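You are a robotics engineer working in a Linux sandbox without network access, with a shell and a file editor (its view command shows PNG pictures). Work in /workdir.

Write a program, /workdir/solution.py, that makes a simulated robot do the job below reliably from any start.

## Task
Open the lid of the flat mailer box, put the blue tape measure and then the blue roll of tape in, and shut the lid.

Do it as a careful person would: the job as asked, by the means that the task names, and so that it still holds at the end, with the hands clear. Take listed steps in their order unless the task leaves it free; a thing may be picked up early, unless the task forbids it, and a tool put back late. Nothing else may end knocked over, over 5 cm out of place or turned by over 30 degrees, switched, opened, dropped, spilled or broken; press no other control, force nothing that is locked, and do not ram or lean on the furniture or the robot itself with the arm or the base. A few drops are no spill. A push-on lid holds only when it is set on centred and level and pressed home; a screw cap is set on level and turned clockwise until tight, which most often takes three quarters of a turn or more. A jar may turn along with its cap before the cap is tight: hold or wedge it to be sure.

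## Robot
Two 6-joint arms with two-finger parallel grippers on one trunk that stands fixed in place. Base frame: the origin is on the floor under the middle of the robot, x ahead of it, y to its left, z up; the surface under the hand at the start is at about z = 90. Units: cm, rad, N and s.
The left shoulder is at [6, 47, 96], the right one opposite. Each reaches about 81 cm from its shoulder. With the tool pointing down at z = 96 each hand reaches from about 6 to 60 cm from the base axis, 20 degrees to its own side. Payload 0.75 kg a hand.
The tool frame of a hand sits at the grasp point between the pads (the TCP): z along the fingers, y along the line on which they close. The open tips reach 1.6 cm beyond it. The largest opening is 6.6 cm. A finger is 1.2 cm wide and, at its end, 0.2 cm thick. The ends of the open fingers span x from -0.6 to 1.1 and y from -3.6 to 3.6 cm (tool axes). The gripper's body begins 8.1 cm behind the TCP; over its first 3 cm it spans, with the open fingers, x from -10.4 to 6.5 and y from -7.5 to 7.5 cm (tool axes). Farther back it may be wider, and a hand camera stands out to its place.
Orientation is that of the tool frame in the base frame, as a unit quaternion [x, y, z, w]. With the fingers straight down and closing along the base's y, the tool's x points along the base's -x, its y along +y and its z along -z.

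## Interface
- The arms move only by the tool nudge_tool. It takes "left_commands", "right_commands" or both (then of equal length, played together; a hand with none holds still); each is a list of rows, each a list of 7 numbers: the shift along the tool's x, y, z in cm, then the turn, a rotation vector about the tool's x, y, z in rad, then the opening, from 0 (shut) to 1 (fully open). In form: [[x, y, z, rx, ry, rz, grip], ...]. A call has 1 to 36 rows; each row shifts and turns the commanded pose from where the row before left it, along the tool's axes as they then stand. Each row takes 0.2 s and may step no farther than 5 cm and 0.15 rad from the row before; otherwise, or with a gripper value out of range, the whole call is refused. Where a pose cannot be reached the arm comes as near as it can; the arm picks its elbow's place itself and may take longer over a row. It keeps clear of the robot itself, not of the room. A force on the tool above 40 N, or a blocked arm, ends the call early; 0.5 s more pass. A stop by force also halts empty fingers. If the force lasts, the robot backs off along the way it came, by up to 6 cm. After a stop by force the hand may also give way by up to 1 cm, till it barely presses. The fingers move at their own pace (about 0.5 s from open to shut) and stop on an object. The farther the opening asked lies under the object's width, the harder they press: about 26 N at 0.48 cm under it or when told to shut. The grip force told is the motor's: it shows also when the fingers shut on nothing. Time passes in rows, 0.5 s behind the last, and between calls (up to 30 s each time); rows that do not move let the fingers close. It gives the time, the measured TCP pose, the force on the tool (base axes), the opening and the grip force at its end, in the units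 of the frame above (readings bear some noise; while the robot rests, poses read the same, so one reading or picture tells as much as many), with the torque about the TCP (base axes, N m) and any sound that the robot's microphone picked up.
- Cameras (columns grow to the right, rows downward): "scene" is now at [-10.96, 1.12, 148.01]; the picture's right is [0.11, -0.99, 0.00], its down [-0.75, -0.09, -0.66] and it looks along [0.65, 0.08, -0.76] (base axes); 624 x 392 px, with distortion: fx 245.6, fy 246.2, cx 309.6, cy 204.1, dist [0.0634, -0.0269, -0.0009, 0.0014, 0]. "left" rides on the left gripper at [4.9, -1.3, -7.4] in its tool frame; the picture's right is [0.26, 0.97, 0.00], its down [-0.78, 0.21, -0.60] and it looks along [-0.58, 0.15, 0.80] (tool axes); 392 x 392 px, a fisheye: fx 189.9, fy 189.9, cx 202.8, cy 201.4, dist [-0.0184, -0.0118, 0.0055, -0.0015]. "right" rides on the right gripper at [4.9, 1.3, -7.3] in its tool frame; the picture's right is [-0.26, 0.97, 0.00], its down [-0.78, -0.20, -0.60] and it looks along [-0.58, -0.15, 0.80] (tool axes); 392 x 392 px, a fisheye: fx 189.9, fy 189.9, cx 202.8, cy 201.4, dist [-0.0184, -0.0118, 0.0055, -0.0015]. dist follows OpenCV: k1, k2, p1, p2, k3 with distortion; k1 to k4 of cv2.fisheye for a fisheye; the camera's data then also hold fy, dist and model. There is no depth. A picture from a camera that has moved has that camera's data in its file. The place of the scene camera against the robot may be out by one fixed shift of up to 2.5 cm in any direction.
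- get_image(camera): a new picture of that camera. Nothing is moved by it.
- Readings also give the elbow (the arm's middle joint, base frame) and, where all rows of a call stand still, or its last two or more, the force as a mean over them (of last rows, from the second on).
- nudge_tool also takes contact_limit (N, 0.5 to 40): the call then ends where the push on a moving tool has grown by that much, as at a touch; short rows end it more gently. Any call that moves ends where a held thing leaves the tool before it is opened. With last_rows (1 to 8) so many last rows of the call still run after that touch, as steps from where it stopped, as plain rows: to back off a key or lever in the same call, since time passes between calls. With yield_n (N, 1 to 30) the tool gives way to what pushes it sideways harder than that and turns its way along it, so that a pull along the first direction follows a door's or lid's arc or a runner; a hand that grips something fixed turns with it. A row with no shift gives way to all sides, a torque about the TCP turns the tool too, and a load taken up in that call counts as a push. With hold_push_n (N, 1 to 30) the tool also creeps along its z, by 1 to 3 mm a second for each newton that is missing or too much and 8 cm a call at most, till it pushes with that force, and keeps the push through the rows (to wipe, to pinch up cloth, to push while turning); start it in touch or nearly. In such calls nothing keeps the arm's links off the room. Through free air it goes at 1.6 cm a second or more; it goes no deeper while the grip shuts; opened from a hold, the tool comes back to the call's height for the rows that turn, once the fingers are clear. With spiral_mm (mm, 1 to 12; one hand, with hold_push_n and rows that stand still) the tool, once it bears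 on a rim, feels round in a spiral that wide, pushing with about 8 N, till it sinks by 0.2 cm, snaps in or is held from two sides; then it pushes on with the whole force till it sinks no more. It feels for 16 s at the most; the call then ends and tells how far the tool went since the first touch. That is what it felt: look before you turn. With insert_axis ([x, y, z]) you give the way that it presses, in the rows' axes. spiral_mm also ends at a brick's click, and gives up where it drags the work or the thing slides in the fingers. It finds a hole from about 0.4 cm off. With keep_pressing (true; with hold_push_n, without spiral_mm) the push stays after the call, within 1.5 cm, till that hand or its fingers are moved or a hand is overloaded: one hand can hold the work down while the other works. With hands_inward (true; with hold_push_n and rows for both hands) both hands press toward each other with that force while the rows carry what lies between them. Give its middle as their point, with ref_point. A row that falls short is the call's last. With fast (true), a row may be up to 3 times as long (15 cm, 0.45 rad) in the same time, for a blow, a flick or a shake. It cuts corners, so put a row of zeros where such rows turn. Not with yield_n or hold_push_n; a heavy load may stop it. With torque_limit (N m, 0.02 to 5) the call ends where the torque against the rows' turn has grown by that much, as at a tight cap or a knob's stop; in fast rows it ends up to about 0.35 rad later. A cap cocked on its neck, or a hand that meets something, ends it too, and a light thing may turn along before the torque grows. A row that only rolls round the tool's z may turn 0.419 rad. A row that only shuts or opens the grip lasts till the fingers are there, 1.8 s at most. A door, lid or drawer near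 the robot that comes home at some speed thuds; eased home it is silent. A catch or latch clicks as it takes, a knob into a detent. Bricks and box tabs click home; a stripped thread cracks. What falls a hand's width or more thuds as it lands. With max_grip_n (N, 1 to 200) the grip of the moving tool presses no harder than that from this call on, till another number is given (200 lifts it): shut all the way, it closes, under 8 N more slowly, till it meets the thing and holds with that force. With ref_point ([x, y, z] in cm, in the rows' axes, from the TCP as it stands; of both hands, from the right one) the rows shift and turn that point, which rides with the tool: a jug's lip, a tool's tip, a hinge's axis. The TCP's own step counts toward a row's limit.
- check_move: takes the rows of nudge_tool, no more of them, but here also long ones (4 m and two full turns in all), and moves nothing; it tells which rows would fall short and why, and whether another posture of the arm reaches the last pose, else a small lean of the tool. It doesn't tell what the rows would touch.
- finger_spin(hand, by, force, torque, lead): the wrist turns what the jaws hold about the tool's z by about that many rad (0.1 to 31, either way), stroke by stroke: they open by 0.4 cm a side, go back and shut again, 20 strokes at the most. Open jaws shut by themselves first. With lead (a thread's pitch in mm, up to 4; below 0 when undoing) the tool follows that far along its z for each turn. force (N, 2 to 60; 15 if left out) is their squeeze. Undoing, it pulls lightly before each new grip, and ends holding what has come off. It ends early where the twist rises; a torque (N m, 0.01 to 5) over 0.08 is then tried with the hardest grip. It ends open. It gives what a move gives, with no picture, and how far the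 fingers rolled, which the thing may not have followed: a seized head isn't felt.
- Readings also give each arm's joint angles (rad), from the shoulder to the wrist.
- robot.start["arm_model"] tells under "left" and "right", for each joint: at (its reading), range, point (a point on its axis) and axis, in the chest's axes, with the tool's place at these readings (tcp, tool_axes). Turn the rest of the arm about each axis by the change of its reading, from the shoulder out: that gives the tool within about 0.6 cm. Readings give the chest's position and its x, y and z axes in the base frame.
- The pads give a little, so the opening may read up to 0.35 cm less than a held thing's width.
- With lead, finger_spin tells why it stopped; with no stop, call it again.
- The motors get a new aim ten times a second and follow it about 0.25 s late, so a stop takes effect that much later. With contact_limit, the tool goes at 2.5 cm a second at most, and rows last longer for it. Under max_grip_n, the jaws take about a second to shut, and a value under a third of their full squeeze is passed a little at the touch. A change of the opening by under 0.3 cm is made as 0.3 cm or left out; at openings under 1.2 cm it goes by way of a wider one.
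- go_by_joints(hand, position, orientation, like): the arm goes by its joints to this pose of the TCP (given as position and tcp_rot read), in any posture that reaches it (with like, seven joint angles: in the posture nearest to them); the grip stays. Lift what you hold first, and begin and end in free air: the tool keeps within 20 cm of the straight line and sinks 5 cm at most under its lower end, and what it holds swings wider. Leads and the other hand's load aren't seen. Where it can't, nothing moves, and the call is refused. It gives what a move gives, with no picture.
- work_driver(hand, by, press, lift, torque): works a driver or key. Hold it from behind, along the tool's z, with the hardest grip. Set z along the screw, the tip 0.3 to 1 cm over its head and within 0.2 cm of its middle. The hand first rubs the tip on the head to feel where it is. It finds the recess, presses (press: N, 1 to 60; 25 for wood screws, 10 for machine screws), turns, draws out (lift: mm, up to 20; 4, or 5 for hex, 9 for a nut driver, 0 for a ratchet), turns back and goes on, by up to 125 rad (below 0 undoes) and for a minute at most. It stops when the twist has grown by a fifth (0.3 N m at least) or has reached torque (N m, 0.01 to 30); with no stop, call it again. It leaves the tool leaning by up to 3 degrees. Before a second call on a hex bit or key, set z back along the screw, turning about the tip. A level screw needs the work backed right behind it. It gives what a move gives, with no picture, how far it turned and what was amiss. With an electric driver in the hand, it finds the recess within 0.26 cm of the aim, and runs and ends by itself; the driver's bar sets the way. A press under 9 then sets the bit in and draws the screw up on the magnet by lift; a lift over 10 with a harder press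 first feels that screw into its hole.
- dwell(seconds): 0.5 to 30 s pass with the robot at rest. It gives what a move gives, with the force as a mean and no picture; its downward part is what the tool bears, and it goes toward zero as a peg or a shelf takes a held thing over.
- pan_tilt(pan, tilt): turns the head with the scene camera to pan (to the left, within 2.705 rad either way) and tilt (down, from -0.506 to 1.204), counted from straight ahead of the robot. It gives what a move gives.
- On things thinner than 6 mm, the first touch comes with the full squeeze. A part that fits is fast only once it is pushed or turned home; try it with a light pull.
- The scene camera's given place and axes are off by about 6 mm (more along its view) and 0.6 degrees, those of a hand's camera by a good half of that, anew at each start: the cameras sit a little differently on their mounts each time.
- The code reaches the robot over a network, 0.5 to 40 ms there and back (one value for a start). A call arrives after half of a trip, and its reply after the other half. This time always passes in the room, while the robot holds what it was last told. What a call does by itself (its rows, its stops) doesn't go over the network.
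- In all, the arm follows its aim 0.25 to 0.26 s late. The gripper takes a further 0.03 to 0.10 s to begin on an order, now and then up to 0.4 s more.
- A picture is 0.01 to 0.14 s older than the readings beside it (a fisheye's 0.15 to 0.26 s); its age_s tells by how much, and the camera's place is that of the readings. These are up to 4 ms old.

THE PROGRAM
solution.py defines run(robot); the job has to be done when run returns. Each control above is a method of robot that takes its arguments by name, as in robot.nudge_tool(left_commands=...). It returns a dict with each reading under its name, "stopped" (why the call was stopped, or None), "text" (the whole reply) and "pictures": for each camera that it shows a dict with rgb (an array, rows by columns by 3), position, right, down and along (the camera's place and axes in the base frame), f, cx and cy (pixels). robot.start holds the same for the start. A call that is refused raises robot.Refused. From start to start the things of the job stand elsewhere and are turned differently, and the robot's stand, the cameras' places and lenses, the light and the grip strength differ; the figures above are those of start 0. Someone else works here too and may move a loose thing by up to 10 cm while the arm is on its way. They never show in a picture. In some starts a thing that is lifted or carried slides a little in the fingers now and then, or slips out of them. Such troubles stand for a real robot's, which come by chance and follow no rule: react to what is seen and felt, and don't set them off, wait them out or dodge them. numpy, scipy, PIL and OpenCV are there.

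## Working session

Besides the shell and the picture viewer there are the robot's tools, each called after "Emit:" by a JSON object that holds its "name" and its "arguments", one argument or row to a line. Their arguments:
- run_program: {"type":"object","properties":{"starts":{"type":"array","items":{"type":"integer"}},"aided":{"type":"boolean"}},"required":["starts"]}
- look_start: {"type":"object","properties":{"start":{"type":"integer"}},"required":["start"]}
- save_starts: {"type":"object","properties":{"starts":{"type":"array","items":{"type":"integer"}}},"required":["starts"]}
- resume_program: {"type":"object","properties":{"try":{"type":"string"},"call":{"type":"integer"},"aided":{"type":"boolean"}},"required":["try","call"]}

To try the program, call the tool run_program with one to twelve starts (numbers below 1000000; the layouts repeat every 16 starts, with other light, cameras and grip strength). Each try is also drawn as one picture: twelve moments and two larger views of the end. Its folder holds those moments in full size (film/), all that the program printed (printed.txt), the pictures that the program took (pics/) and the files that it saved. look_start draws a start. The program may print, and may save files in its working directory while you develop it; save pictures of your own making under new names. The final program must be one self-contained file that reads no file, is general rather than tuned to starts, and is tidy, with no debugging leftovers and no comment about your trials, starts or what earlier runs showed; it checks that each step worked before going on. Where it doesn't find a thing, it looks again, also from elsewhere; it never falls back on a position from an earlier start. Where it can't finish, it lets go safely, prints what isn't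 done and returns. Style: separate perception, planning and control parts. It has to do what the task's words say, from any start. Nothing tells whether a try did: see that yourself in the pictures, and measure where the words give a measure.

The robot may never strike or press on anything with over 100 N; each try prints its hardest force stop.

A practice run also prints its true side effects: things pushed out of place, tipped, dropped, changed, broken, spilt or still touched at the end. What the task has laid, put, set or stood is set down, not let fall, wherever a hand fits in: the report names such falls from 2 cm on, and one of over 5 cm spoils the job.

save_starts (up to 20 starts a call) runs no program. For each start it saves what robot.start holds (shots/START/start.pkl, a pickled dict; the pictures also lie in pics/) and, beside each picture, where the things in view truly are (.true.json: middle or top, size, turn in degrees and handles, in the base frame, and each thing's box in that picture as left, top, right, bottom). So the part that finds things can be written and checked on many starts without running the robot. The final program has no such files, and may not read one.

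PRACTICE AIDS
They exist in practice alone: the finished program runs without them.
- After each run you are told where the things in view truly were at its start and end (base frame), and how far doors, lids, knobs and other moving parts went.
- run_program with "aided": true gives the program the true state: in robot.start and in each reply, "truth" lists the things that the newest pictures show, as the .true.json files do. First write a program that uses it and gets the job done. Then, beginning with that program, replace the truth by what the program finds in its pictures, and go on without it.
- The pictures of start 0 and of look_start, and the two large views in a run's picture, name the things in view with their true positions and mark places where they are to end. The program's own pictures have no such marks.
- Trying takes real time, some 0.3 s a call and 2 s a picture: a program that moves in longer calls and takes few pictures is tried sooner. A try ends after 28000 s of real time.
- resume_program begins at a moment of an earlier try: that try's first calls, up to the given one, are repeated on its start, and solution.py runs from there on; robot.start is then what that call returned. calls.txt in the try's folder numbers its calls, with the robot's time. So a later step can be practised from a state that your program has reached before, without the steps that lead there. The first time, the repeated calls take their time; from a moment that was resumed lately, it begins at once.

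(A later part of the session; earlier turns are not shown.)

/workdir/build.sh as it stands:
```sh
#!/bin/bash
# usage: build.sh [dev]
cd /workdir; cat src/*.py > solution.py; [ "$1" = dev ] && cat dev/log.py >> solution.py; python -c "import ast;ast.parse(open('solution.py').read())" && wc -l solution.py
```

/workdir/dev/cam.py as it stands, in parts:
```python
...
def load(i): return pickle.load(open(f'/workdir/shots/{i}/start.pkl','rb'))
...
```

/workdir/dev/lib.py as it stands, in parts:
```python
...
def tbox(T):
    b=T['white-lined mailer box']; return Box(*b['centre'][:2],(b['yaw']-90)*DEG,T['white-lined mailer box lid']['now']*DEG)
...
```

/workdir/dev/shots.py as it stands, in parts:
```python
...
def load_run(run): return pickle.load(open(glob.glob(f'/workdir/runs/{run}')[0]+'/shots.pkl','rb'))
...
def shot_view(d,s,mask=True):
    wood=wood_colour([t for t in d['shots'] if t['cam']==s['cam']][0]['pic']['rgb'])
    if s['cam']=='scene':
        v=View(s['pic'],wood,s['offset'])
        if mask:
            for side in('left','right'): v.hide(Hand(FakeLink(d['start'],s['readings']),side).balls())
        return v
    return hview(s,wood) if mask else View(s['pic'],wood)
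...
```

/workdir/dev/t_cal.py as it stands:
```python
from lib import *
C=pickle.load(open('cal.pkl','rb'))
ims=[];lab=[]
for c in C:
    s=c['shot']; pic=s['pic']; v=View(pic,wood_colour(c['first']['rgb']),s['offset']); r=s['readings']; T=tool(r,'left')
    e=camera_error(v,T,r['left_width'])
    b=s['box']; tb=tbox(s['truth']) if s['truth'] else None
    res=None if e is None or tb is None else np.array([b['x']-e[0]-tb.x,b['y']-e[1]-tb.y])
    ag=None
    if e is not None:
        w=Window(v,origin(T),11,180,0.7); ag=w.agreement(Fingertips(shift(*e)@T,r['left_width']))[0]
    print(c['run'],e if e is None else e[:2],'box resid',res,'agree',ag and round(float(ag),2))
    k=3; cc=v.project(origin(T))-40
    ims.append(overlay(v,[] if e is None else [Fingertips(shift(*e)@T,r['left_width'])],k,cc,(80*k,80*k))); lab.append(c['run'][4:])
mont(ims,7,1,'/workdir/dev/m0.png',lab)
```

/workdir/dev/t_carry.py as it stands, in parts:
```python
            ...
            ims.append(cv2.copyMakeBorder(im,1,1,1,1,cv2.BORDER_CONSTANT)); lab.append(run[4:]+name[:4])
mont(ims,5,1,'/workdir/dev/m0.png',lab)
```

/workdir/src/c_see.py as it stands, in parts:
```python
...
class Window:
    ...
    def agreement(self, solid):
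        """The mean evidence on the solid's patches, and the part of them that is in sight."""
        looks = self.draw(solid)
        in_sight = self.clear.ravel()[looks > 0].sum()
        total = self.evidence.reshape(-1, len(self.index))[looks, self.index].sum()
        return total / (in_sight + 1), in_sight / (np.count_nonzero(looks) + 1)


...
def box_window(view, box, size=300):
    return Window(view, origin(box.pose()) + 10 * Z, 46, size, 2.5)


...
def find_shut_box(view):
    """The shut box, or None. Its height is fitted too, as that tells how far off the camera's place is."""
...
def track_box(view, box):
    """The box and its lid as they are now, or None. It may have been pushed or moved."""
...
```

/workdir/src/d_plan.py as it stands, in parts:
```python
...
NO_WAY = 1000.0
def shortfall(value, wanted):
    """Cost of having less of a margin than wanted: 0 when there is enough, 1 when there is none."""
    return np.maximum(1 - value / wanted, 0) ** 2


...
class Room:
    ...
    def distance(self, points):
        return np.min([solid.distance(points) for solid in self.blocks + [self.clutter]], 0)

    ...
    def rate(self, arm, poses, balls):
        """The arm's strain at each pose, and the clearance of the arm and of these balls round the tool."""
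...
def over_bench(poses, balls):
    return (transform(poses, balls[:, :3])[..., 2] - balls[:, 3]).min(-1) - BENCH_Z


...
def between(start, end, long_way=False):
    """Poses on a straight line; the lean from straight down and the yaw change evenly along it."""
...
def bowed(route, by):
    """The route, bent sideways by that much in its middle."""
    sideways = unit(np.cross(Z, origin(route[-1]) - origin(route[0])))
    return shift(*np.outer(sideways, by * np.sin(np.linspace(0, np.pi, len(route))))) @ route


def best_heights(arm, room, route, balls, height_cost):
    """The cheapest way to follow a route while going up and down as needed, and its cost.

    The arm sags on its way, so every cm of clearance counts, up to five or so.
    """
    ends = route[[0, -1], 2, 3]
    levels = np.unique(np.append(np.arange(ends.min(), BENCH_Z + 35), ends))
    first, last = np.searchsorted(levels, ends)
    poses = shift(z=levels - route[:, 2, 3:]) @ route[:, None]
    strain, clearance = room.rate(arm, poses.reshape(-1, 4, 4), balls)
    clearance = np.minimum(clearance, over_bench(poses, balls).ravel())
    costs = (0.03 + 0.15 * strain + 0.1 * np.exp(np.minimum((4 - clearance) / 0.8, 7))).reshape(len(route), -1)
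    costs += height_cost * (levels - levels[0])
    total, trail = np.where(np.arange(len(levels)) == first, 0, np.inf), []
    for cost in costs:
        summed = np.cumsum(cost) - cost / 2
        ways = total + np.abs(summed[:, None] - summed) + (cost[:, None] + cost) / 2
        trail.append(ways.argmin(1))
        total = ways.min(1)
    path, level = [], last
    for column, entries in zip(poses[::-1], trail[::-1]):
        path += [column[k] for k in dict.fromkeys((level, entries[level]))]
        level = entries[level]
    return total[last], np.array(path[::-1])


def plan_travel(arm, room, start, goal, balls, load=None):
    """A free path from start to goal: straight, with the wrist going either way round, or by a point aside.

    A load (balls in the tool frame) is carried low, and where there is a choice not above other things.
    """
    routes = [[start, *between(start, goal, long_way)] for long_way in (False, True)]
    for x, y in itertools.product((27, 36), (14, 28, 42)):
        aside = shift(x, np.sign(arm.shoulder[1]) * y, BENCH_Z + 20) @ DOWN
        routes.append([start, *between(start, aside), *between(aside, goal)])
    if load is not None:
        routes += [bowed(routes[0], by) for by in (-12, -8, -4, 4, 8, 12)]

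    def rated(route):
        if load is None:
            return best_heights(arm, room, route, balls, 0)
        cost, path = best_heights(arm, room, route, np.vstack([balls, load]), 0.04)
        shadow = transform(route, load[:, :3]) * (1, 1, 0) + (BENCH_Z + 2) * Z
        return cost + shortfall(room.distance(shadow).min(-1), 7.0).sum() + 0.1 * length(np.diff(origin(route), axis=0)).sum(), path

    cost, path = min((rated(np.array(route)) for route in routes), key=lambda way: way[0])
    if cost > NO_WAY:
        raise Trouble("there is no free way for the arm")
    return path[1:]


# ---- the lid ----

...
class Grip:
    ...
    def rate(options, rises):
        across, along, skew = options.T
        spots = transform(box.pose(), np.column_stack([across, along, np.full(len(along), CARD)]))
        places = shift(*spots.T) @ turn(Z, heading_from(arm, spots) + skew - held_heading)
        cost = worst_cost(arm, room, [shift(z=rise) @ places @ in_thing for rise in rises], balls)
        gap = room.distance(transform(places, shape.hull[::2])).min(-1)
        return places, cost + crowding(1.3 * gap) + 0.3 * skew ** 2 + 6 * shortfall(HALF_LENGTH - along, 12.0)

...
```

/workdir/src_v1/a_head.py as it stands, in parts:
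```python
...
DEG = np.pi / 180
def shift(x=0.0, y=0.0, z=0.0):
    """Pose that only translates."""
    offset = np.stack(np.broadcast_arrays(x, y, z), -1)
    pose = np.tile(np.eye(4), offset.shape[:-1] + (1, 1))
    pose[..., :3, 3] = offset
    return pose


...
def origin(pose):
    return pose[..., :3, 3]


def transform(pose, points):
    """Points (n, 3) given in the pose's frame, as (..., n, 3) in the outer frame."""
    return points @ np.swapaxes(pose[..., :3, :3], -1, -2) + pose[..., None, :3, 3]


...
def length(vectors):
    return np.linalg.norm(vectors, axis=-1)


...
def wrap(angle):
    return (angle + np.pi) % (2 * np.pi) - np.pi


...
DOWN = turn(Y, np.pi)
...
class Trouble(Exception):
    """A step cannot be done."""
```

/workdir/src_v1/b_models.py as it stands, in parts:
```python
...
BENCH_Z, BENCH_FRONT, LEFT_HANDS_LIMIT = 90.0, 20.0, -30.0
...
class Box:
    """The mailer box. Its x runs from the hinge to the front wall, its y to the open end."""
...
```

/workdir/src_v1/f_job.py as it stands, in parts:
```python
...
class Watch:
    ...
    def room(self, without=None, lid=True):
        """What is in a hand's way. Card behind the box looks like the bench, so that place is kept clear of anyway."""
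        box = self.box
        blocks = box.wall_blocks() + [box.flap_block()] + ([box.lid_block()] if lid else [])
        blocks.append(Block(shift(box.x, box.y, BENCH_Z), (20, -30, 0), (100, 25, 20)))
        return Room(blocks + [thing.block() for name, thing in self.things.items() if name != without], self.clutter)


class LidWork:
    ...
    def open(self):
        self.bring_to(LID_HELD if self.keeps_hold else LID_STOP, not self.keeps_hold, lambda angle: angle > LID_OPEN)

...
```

View /workdir/dev/m0.png

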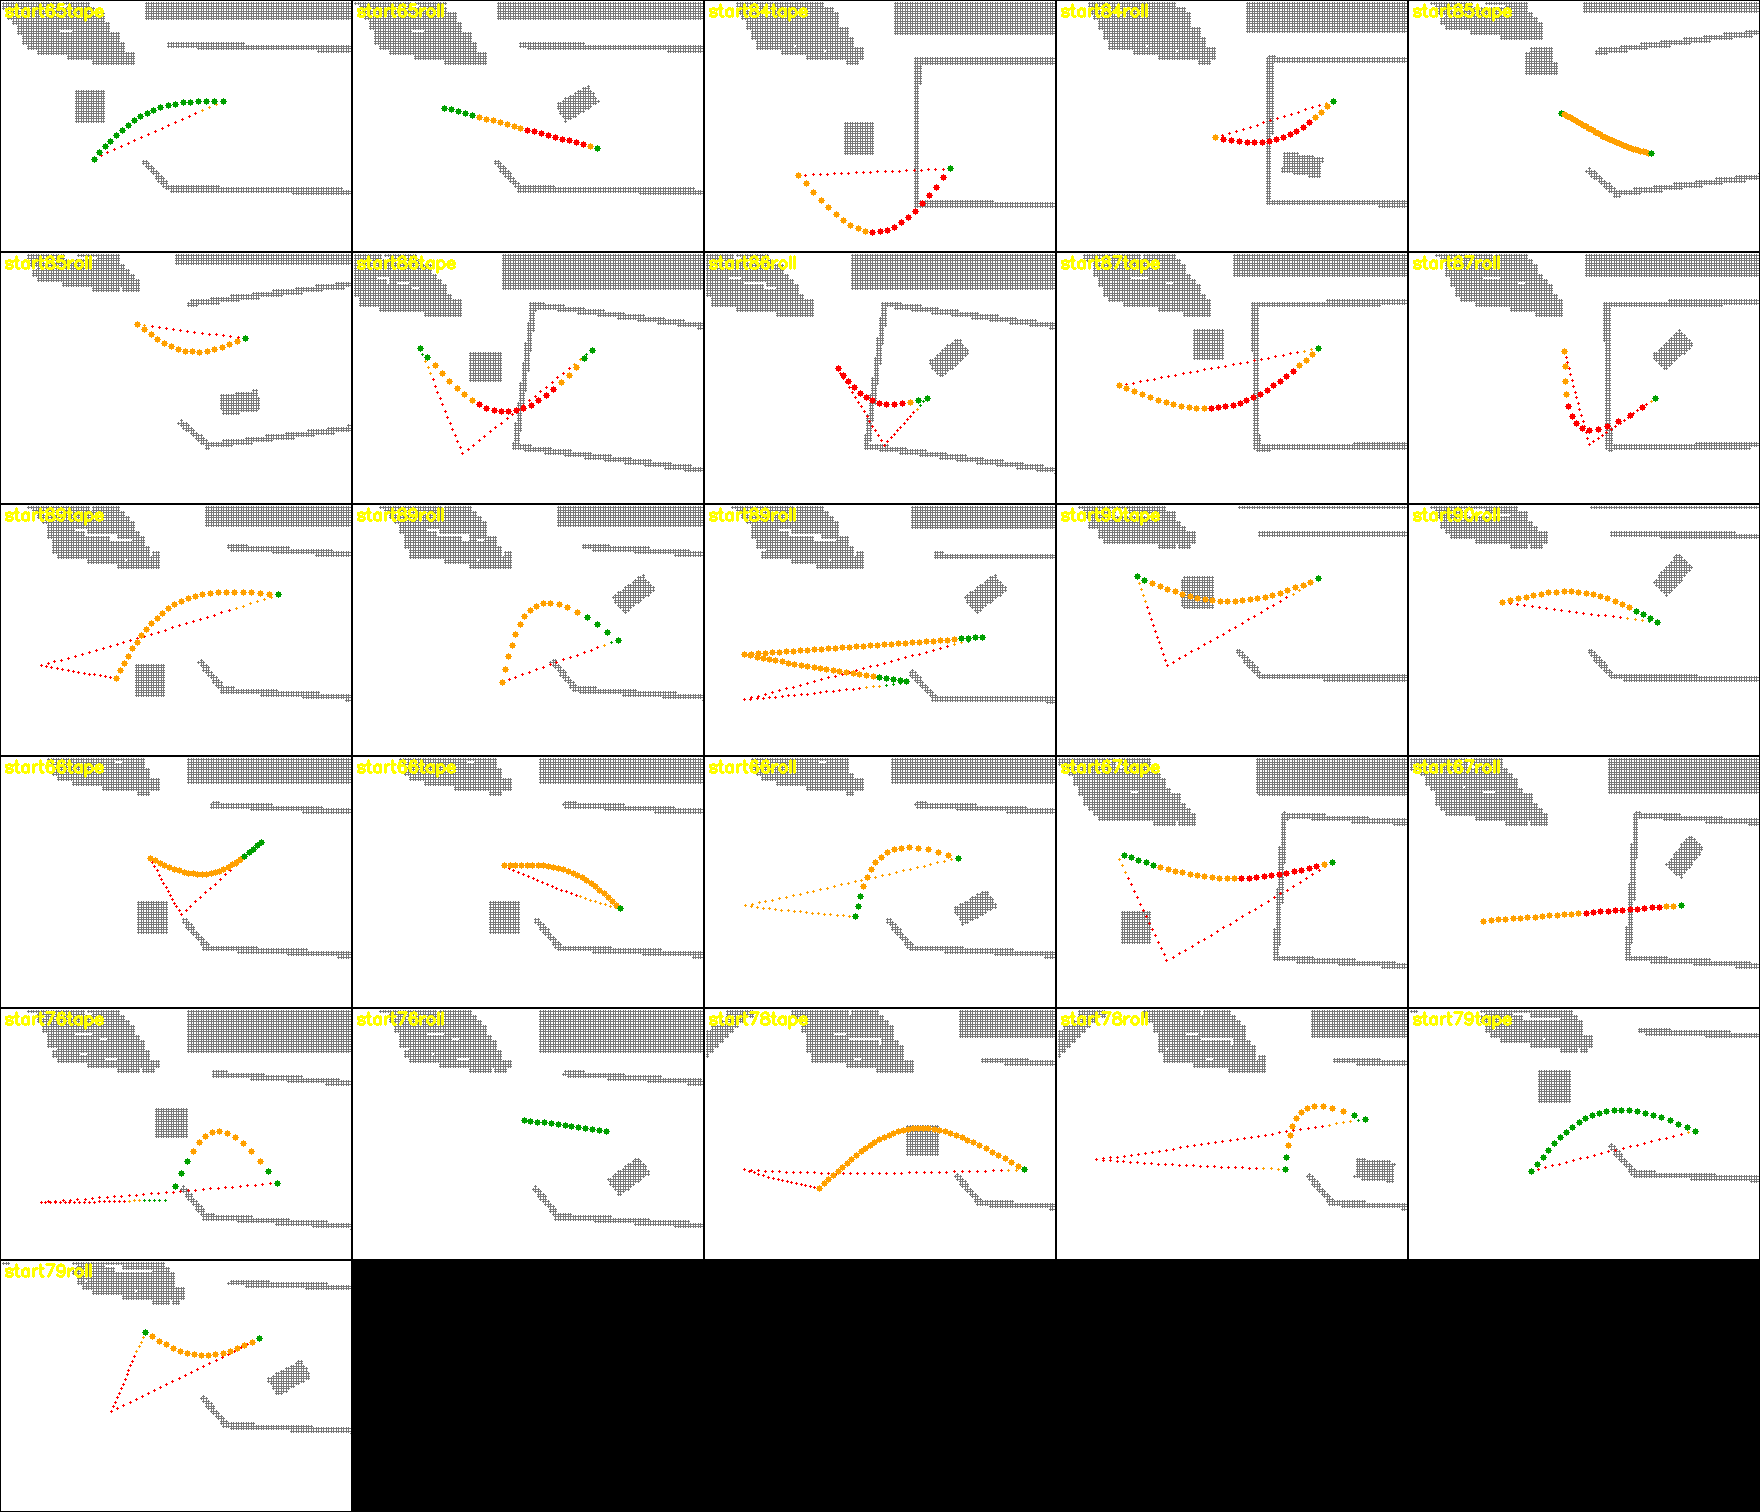

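```bash
cd /workdir; python - <<'E'
p='src/d_plan.py'; s=open(p).read()
old=s[s.index('def best_heights('):s.index('    total, trail = np.where(np.arange(len(levels))')]
new='''def best_heights(arm, room, route, balls, keep_low=False):
    """The cheapest way to follow a route while going up and down as needed, and its cost.

    The arm sags on its way, so every cm of clearance counts, up to five or so.
    """
    ends = route[[0, -1], 2, 3]
    levels = np.unique(np.append(np.arange(ends.min(), BENCH_Z + 35), ends))
    first, last = np.searchsorted(levels, ends)
    poses = shift(z=levels - route[:, 2, 3:]) @ route[:, None]
    strain, clearance = room.rate(arm, poses.reshape(-1, 4, 4), balls)
    margin, height_cost = (0.7, 0.04) if keep_low else (0, 0)
    clearance = np.minimum(clearance - margin, over_bench(poses, balls).ravel() + margin)
    costs = (0.03 + 0.15 * strain + 0.1 * np.exp(np.minimum((4 - clearance) / 0.8, 7))).reshape(len(route), -1)
    costs += height_cost * (levels - levels[0])
'''
s=s.replace(old,new)
old=s[s.index('def plan_travel('):s.index('# ---- the lid ----')]
new='''def fall_risk(room, route, load):
    """Cost of carrying a load far, above other things, or near the bench's edge."""
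    below = transform(route, load[:, :3]) * (1, 1, 0) + (BENCH_Z + 2) * Z
    to_things, to_edge = room.distance(below).min(-1), below[..., 0].min(-1) - BENCH_FRONT
    return np.sum(shortfall(to_things, 7.0) + 8 * shortfall(to_edge, 12.0)) + 0.1 * length(np.diff(origin(route), axis=0)).sum()


def plan_travel(arm, room, start, goal, balls, load=None):
    """A free path from start to goal: straight, with the wrist going either way round, or by a point aside.

    A load (balls in the tool frame) is carried low, and round other things rather than over them.
    """
    routes = [np.array([start, *between(start, goal, long_way)]) for long_way in (False, True)]
    for x, y in itertools.product((27, 36), (14, 28, 42)):
        aside = shift(x, np.sign(arm.shoulder[1]) * y, BENCH_Z + 20) @ DOWN
        routes.append(np.array([start, *between(start, aside), *between(aside, goal)]))
    if load is not None:
        routes += [bowed(route, by) for route in routes[:2] for by in (-12, -8, -4, 4, 8, 12)]

    def rated(route):
        if load is None:
            return best_heights(arm, room, route, balls)
        cost, path = best_heights(arm, room, route, np.vstack([balls, load]), keep_low=True)
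        return cost + fall_risk(room, route, load), path

    cost, path = min(map(rated, routes), key=lambda way: way[0])
    if cost > NO_WAY:
        raise Trouble("there is no free way for the arm")
    return path[1:]


'''
s=s.replace(old,new); open(p,'w').write(s)
E
cd dev; python t_carry.py 019_start65 019_start84 019_start85 019_start86 019_start87 019_start89 019_start90 018_start66 018_start67 018_start76 018_start78 018_start79 018_start64 018_start72 016_start61 011_start11
```

```text
019_start65 tape measure t 1.4 clear [5.39 4.26] z max 14.0 5.0 mean 12.1 4.9
019_start65 roll of tape t 1.5 clear [4.43 3.45] z max 13.6 11.6 mean 11.8 8.0
019_start84 tape measure t 1.2 clear [4.57 4.51] z max 14.7 13.7 mean 14.0 10.1
019_start84 roll of tape t 1.2 clear [5.91 4.09] z max 15.7 13.7 mean 13.8 11.7
019_start85 tape measure t 0.9 clear [4.26 3.75] z max 10.5 8.5 mean 8.7 5.6
019_start85 roll of tape t 1.6 clear [5.16 4.25] z max 14.4 4.4 mean 11.5 4.2
019_start86 tape measure t 1.1 clear [4.21 3.99] z max 17.0 13.5 mean 12.6 9.2
019_start86 roll of tape t 1.2 clear [4.09 4.15] z max 16.3 14.3 mean 14.2 12.2
019_start87 tape measure t 1.3 clear [4.96 4.16] z max 15.4 13.4 mean 13.8 8.6
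019_start87 roll of tape t 1.0 clear [4.84 4.57] z max 16.1 14.1 mean 14.0 11.7
019_start89 tape measure t 1.4 clear [5.23 4.42] z max 11.5 7.3 mean 9.8 5.3
019_start89 roll of tape t 1.3 clear [3.93 3.01] z max 15.2 4.2 mean 12.7 4.2
019_start89 roll of tape t 1.2 clear [2.2  1.69] z max 15.5 8.3 mean 12.2 5.7
019_start90 tape measure t 1.5 clear [4.97 3.57] z max 14.2 7.1 mean 10.4 6.0
019_start90 roll of tape t 1.7 clear [3.7  3.75] z max 12.1 5.1 mean 9.5 4.8
018_start66 tape measure t 1.0 clear [4.51 4.76] z max 14.7 6.0 mean 11.4 5.2
018_start66 tape measure t 1.0 clear [4.55 5.66] z max 12.1 5.1 mean 9.5 4.9
018_start66 roll of tape t 1.6 clear [5.88 4.3 ] z max 8.7 4.6 mean 8.1 4.2
018_start67 tape measure t 1.6 clear [4.97 4.05] z max 16.1 13.3 mean 12.7 8.1
018_start67 roll of tape t 1.8 clear [5.1  4.39] z max 15.9 13.9 mean 14.6 9.1
018_start76 tape measure t 1.4 clear [2.63 2.24] z max 15.7 12.7 mean 12.7 6.6
018_start76 roll of tape t 1.2 clear [5.83 5.36] z max 6.9 4.9 mean 6.6 4.7
018_start78 tape measure t 1.2 clear [3.84 3.51] z max 16.6 7.9 mean 14.8 6.1
018_start78 roll of tape t 1.8 clear [3.47 3.62] z max 9.5 6.2 mean 8.4 4.8
018_start79 tape measure t 1.8 clear [4.87 3.36] z max 15.9 4.9 mean 13.9 4.3
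018_start79 roll of tape t 1.8 clear [4.89 3.85] z max 13.4 8.1 mean 11.1 5.9
018_start64 tape measure t 1.6 clear [5.82 3.84] z max 15.1 13.1 mean 14.0 8.3
018_start64 roll of tape t 1.4 clear [5.29 4.07] z max 15.7 13.6 mean 13.1 11.6
018_start72 tape measure t 1.6 clear [3.38 4.04] z max 15.9 13.9 mean 13.9 8.5
018_start72 roll of tape t 1.6 clear [4.48 4.22] z max 15.9 13.9 mean 13.9 9.6
018_start72 roll of tape t 1.5 clear [4.13 4.13] z max 15.9 13.9 mean 13.9 9.7
016_start61 tape measure t 1.5 clear [5.06 2.53] z max 15.5 5.5 mean 13.9 5.1Traceback (most recent call last):
  File "/workdir/dev/t_carry.py", line 28, in <module>
    cl=[room.rate(h.arm,pa[3:-3],allb)[1].min() for pa in(old,path)]; zs=[origin(pa@np.linalg.inv(in_thing))[:,2]-90 for pa in(old,path)]
        ~~~~~~~~~~~~~~~~~~~~~~~~~~~~~~~~~~~~~^^
    return umr_minimum(a, axis, None, out, keepdims, initial, where)
ValueError: zero-size array to reduction operation minimum which has no identity
```

View /workdir/dev/m0.png

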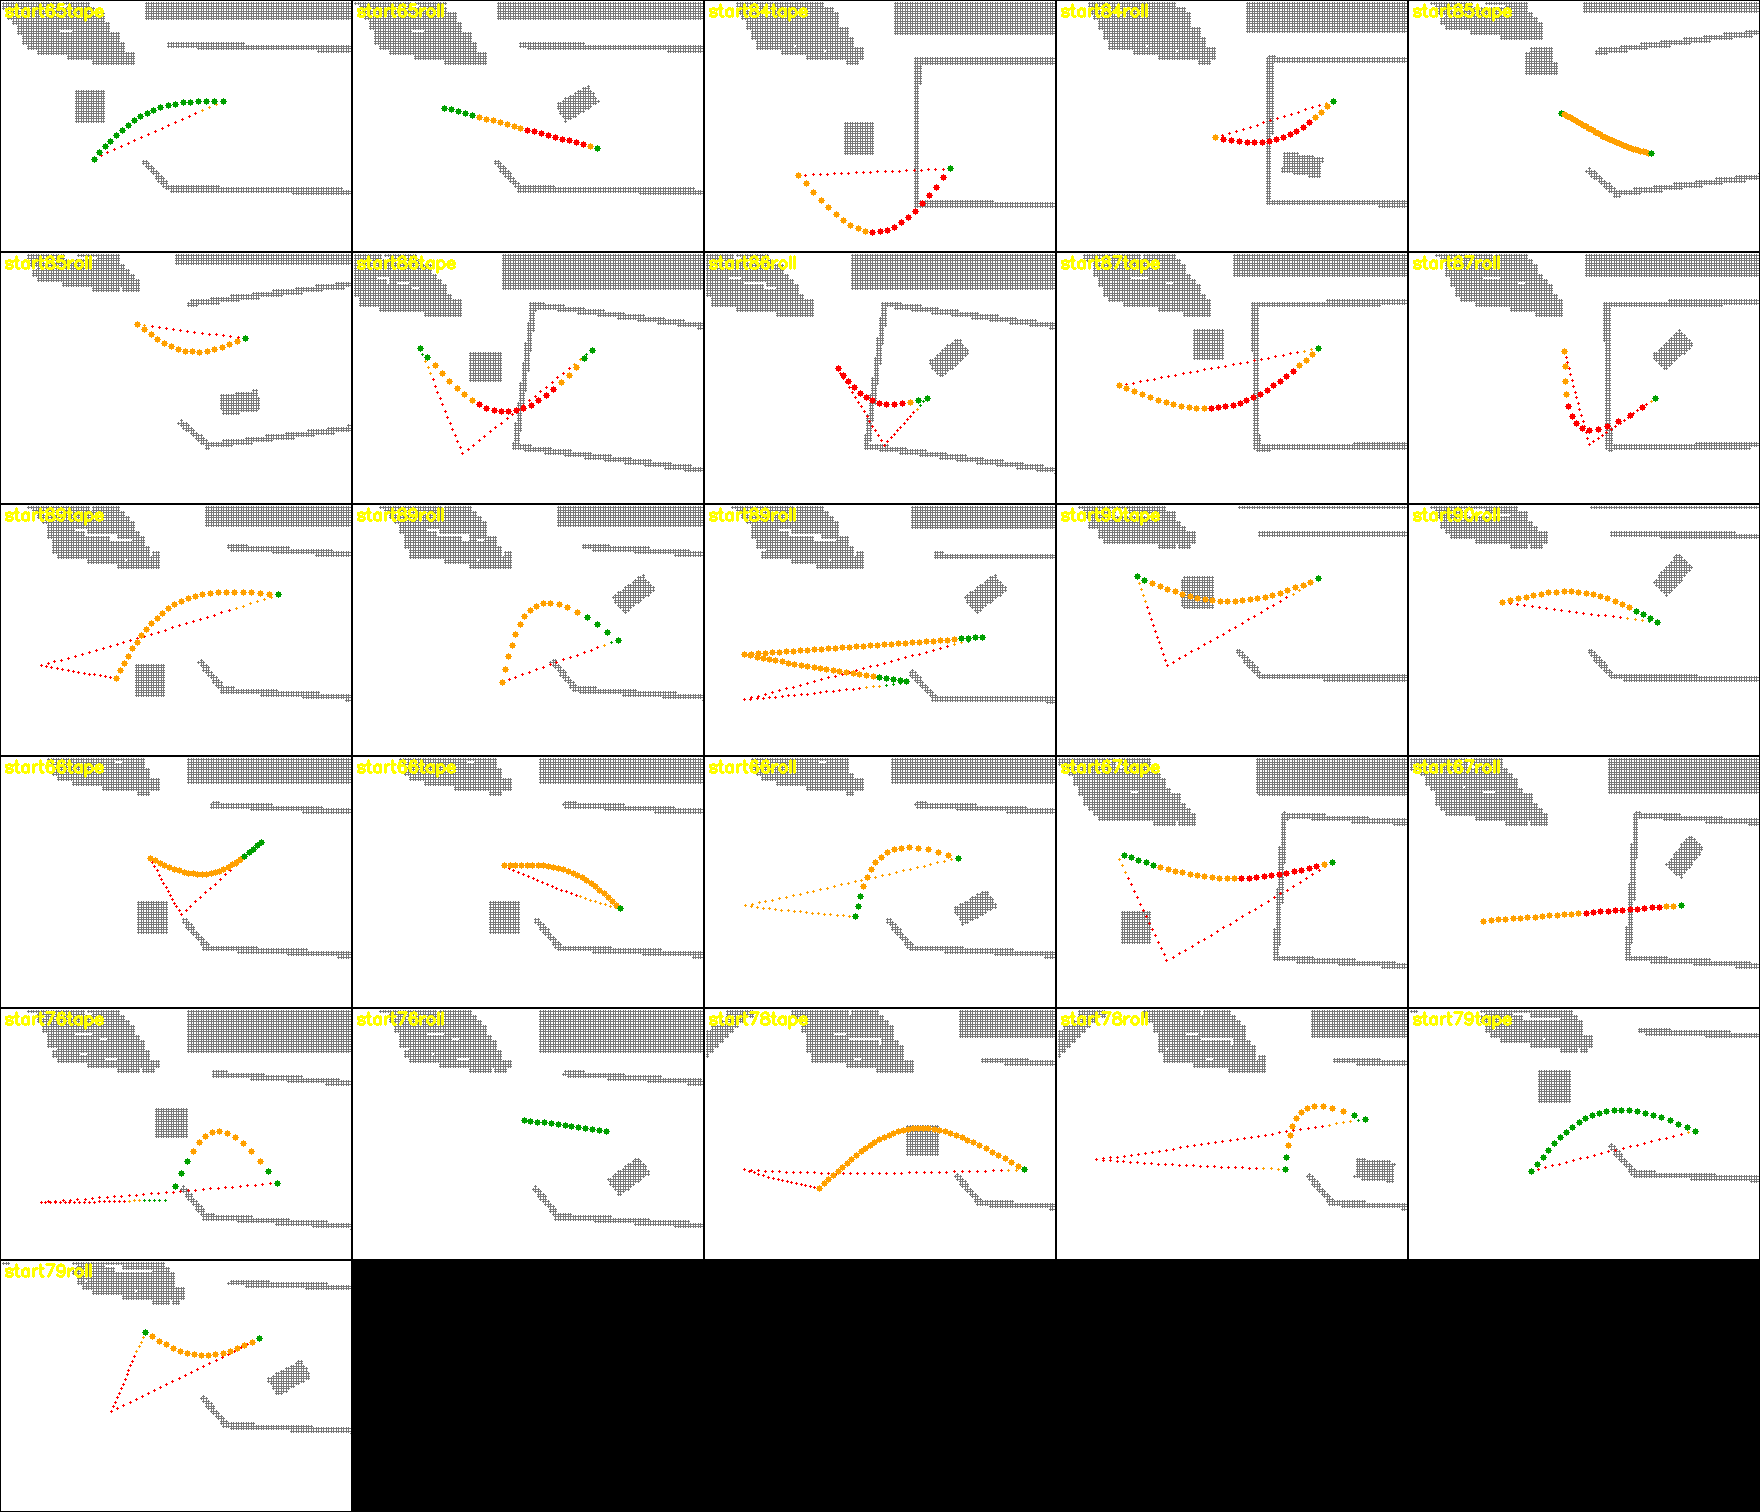

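```bash
cd /workdir/dev; sed -i 's/pa\[3:-3\]/(pa[3:-3] if len(pa)>7 else pa)/; s/^mont(ims,5,1,/mont(ims,5,0.7,/' t_carry.py; python t_carry.py 019_start84 019_start86 019_start87 019_start89 018_start76 016_start61 011_start11 | tail -5
```

```text
016_start61 tape measure t 1.2 clear [3.67 3.67] z max 3.4 3.4 mean 3.4 3.4
016_start61 roll of tape t 1.7 clear [3.15 3.46] z max 6.6 4.6 mean 5.9 4.1
016_start61 roll of tape t 1.4 clear [5.25 3.81] z max 6.1 3.4 mean 5.8 3.4
011_start11 tape measure t 1.5 clear [5.11 3.7 ] z max 14.9 12.9 mean 12.8 10.4
011_start11 roll of tape t 1.9 clear [4.74 4.35] z max 15.9 13.9 mean 14.2 10.5
```

View /workdir/dev/m0.png

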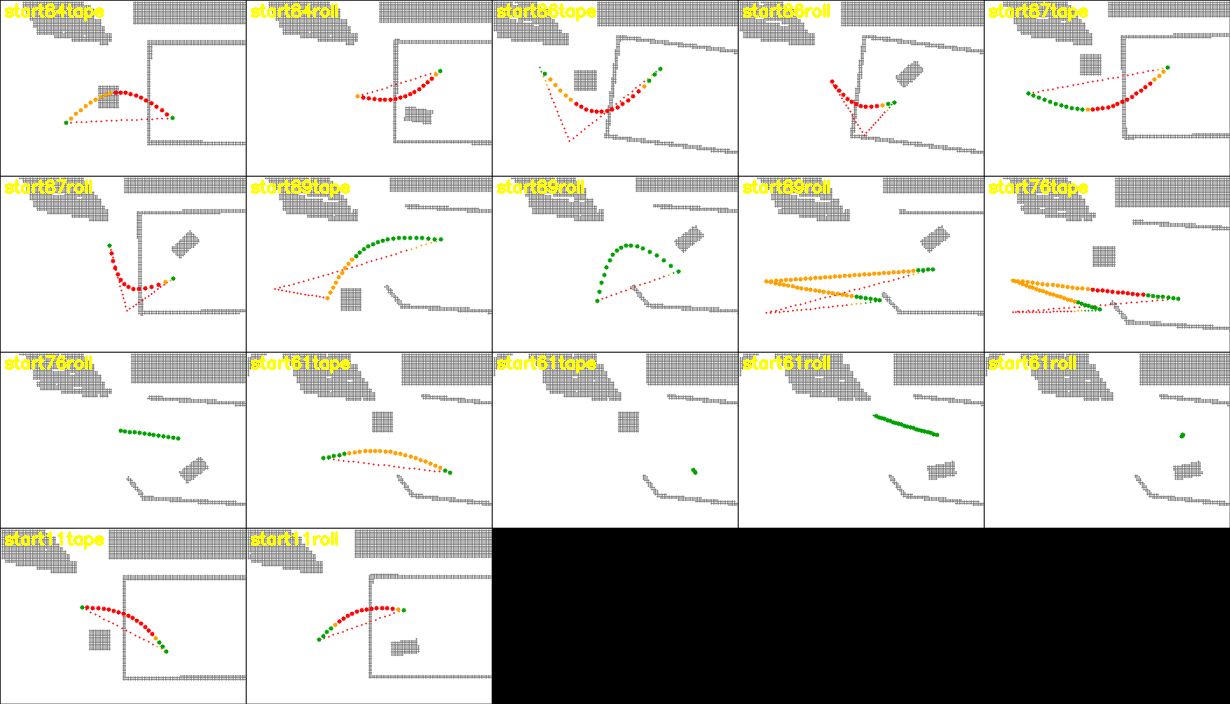

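```bash
cd /workdir/dev; cat resume.py mkresume.sh mishap.py; python - <<'E'
from shots import *
d=load_run('019_start89')
for i in (22,26,27,28,29,32,34,37,39):
    s=d['shots'][i]; t=s['truth']['insulating tape roll']; print(i,{k:t[k] for k in t if k in('centre','tilt','foot_top_z')}, s['readings']['left_position'])
E
```

```text
# ---------------- resuming with an open lid (practice only) ----------------
import os
def resumed_job(robot):
    n = int(os.getcwd().split('start')[-1])
    first = pickle.load(open(f'/workdir/shots/{n}/start.pkl', 'rb'))
    now = dict(first); now.update(robot.dwell(seconds=0.5)); robot.start = first
    job = Job(robot); link = job.watch.link; link.readings.update(now)
    for h in (job.left, job.right): h.aim = h.pose(); h.opening = min(h.width() + 0.05, 6.6)
    w = job.watch; w.wood = {c: wood_colour(first['pictures'][c]['rgb']) for c in ('scene',)}
    for t in json.load(open(f'/workdir/shots/{n}/pics/000_scene.true.json'))['things']: _T[t['name']] = t
    b = find_shut_box(View(first['pictures']['scene'], w.wood['scene'])); tb = _tb(); w.offset = np.array([tb[0] - b.x, tb[1] - b.y, 90 - b.z])
    w.view('scene'); tb = _tb(); w.box = Box(tb[0], tb[1], tb[2] * DEG, tb[3] * DEG); w.survey()
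    return job
import json
_grasp = Packing.grasp
def grasp(self, thing, grip):
    self.watch.view('left'); _log(_n(), 'before', _tt(thing.shape.name))
    try: _grasp(self, thing, grip)
    finally: self.watch.view('left'); _log(_n(), 'after', _tt(thing.shape.name), origin(self.hand.pose()) - origin(thing.pose() @ grip.in_thing))
Packing.grasp = grasp
def _run(robot):
    job = resumed_job(robot); job.packing.withdraw()
    try: job.packing.pack(MEASURE.name)
    except Trouble as t: print(t)
cd /workdir; ./build.sh dev; cat dev/resume.py $1 >> solution.py; sed -i 's/for _ in range(8):/for _ in range(3):/' solution.py

# ---------------- deliberate mishaps (practice only) ----------------
import os
_MODE = int(os.getcwd().split('start')[-1]) // 16
_done = set()
_sd = Packing.set_down
def set_down(self, shape, grip, place):
    hand = self.hand
    if shape.name not in _done:
        _done.add(shape.name)
        if _MODE % 2 == 0 and shape is MEASURE:
            hand.rise(2.5); foot = hand.goal() @ np.linalg.inv(grip.in_thing)
            ways = [foot @ shift(z=1.5) @ turn(X, s * np.linspace(0, 42, 7) * DEG) @ shift(z=-1.5) @ grip.in_thing for s in (-1, 1)]
            hand.move(min(ways, key=lambda w: self.watch.room(without=shape.name).cost(hand.arm, w, hand_balls(6.6)).max()))
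            hand.set_fingers(6.6); hand.rise(8); _log('MISHAP tipped'); raise Trouble('tipped on purpose')
        if _MODE % 2 == 1:
            goal = place @ grip.in_thing; hand.rise(2.5)
            hand.travel(self.watch.room(without=shape.name), shift(z=8) @ goal, load_balls(shape, grip.in_thing))
            hand.set_fingers(6.6); _log('MISHAP dropped'); raise Trouble('dropped on purpose')
    return _sd(self, shape, grip, place)
Packing.set_down = set_down
22 {'centre': [30.2, 19.9, 90.9], 'tilt': 0, 'foot_top_z': [90.0, 91.9]} [27.99, 21.91, 95.71]
26 {'centre': [32.9, 7.0, 91.2], 'tilt': 5, 'foot_top_z': [90.0, 92.4]} [26.59, 23.59, 106.19]
27 {'centre': [32.9, 7.0, 91.2], 'tilt': 5, 'foot_top_z': [90.0, 92.4]} [34.9, 8.2, 100.26]
28 {'centre': [32.9, 7.0, 91.2], 'tilt': 5, 'foot_top_z': [90.0, 92.4]} [34.61, 11.26, 101.39]
29 {'centre': [32.9, 7.0, 91.2], 'tilt': 5, 'foot_top_z': [90.0, 92.4]} [33.93, 9.75, 96.23]
32 {'centre': [28.5, 7.8, 91.1], 'tilt': 4, 'foot_top_z': [90.0, 92.3]} [30.54, 11.23, 105.1]
34 {'centre': [28.5, 7.8, 91.1], 'tilt': 4, 'foot_top_z': [90.0, 92.3]} [30.17, 10.25, 96.2]
37 {'centre': [29.6, 7.2, 90.9], 'tilt': 0, 'foot_top_z': [90.0, 91.9]} [26.4, 12.72, 106.14]
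39 {'centre': [29.6, 7.2, 90.9], 'tilt': 0, 'foot_top_z': [90.0, 91.9]} [30.82, 10.34, 96.0]
```

```bash
cd /workdir/dev; (python t_scene.py "[None]" 2>&1 | tail -40 | cut -c1-200) ; python t_cal.py | awk '{print $NF}' | tr '\n' ' '
```

```text
variant None
  tape measure missing [] wrong [] rms [0.44 0.36 3.25] max [0.96 0.85 9.2 ] min [12.9   0.41  0.46]
  roll of tape missing [] wrong [] rms [0.33 0.24 0.  ] max [1.06 0.51 0.  ] min [10.2   0.84  1.81]
0.63 0.59 None 0.57 0.71 0.59 0.68 0.58 0.61 0.66 0.64 0.69 0.65 0.5 0.71 0.67 0.57 0.61 0.66 0.64 0.6 0.65 0.66 0.74 0.64 0.56 0.56 0.63 0.64 0.7 0.57 0.61 
```

```bash
cd /workdir/dev; cat > t_trk2.py <<'E'
from shots import *
for run in sys.argv[1:]:
    d=load_run(run); E=[];A=[]
    for s in d['shots']:
        if s['cam']!='scene' or s['tag']!='follow_box' or not s['box']: continue
        v=shot_view(d,s); tb=tbox(s['truth']); b=track_box(v,Box(**s['box']))
        if b is None: print('lost'); continue
        E.append([b.x-tb.x,b.y-tb.y,wrap(b.heading-tb.heading)/DEG,(b.lid-tb.lid)/DEG]); A.append(box_window(v,b).agreement(b)[0])
    print(run,'worst',np.abs(E).max(0),'agree min %.2f'%min(A))
E
(python t_trk2.py 019_start89 011_start10 019_start90 018_start79 018_start76 > a.txt &  python t_trk2.py 019_start84 019_start86 019_start87 018_start72 018_start67 > b.txt; wait); cat a.txt b.txt
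```

```text
019_start89 worst [0.41 0.2  0.71 6.74] agree min 0.67
011_start10 worst [0.5  0.85 0.64 3.85] agree min 0.64
019_start90 worst [0.39 0.6  0.76 5.45] agree min 0.78
018_start79 worst [0.66 0.62 1.28 4.95] agree min 0.78
018_start76 worst [0.54 0.31 0.95 6.27] agree min 0.83
019_start84 worst [0.86 0.25 1.52 4.43] agree min 0.65
019_start86 worst [0.25 0.28 0.39 2.2 ] agree min 0.79
019_start87 worst [1.1  0.84 0.86 5.06] agree min 0.77
018_start72 worst [0.76 0.48 0.67 2.33] agree min 0.72
018_start67 worst [1.23 0.87 0.87 2.24] agree min 0.76
```

```bash
cd /workdir/dev; cat > t_find.py <<'E'
from shots import *
E=[]
for f in sorted(glob.glob('/workdir/runs/01[01689]_*/shots.pkl'))[int(sys.argv[1])::2]:
    run=f.split('/')[-2]; d=load_run(run); s=d['shots'][0]; v=shot_view(d,s); b=find_shut_box(v); tb=tbox(s['truth'])
    if b is None: print(run,'none'); continue
    E.append([b.x-tb.x,b.y-tb.y,b.z-90,wrap(b.heading-tb.heading)/DEG,box_window(v,b).agreement(b)[0]])
print(np.min(E,0),np.max(E,0))
E
(python t_find.py 0 > a.txt & python t_find.py 1 > b.txt; wait); cat a.txt b.txt; cd ..; ./build.sh dev
```

```text
[-1.38 -2.08 -1.04 -0.89  0.92] [2.83 1.85 1.24 1.54 0.97]
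[-1.04 -1.57 -1.2  -0.85  0.93] [2.55 2.32 0.7  1.   0.98]
1630 solution.py
```

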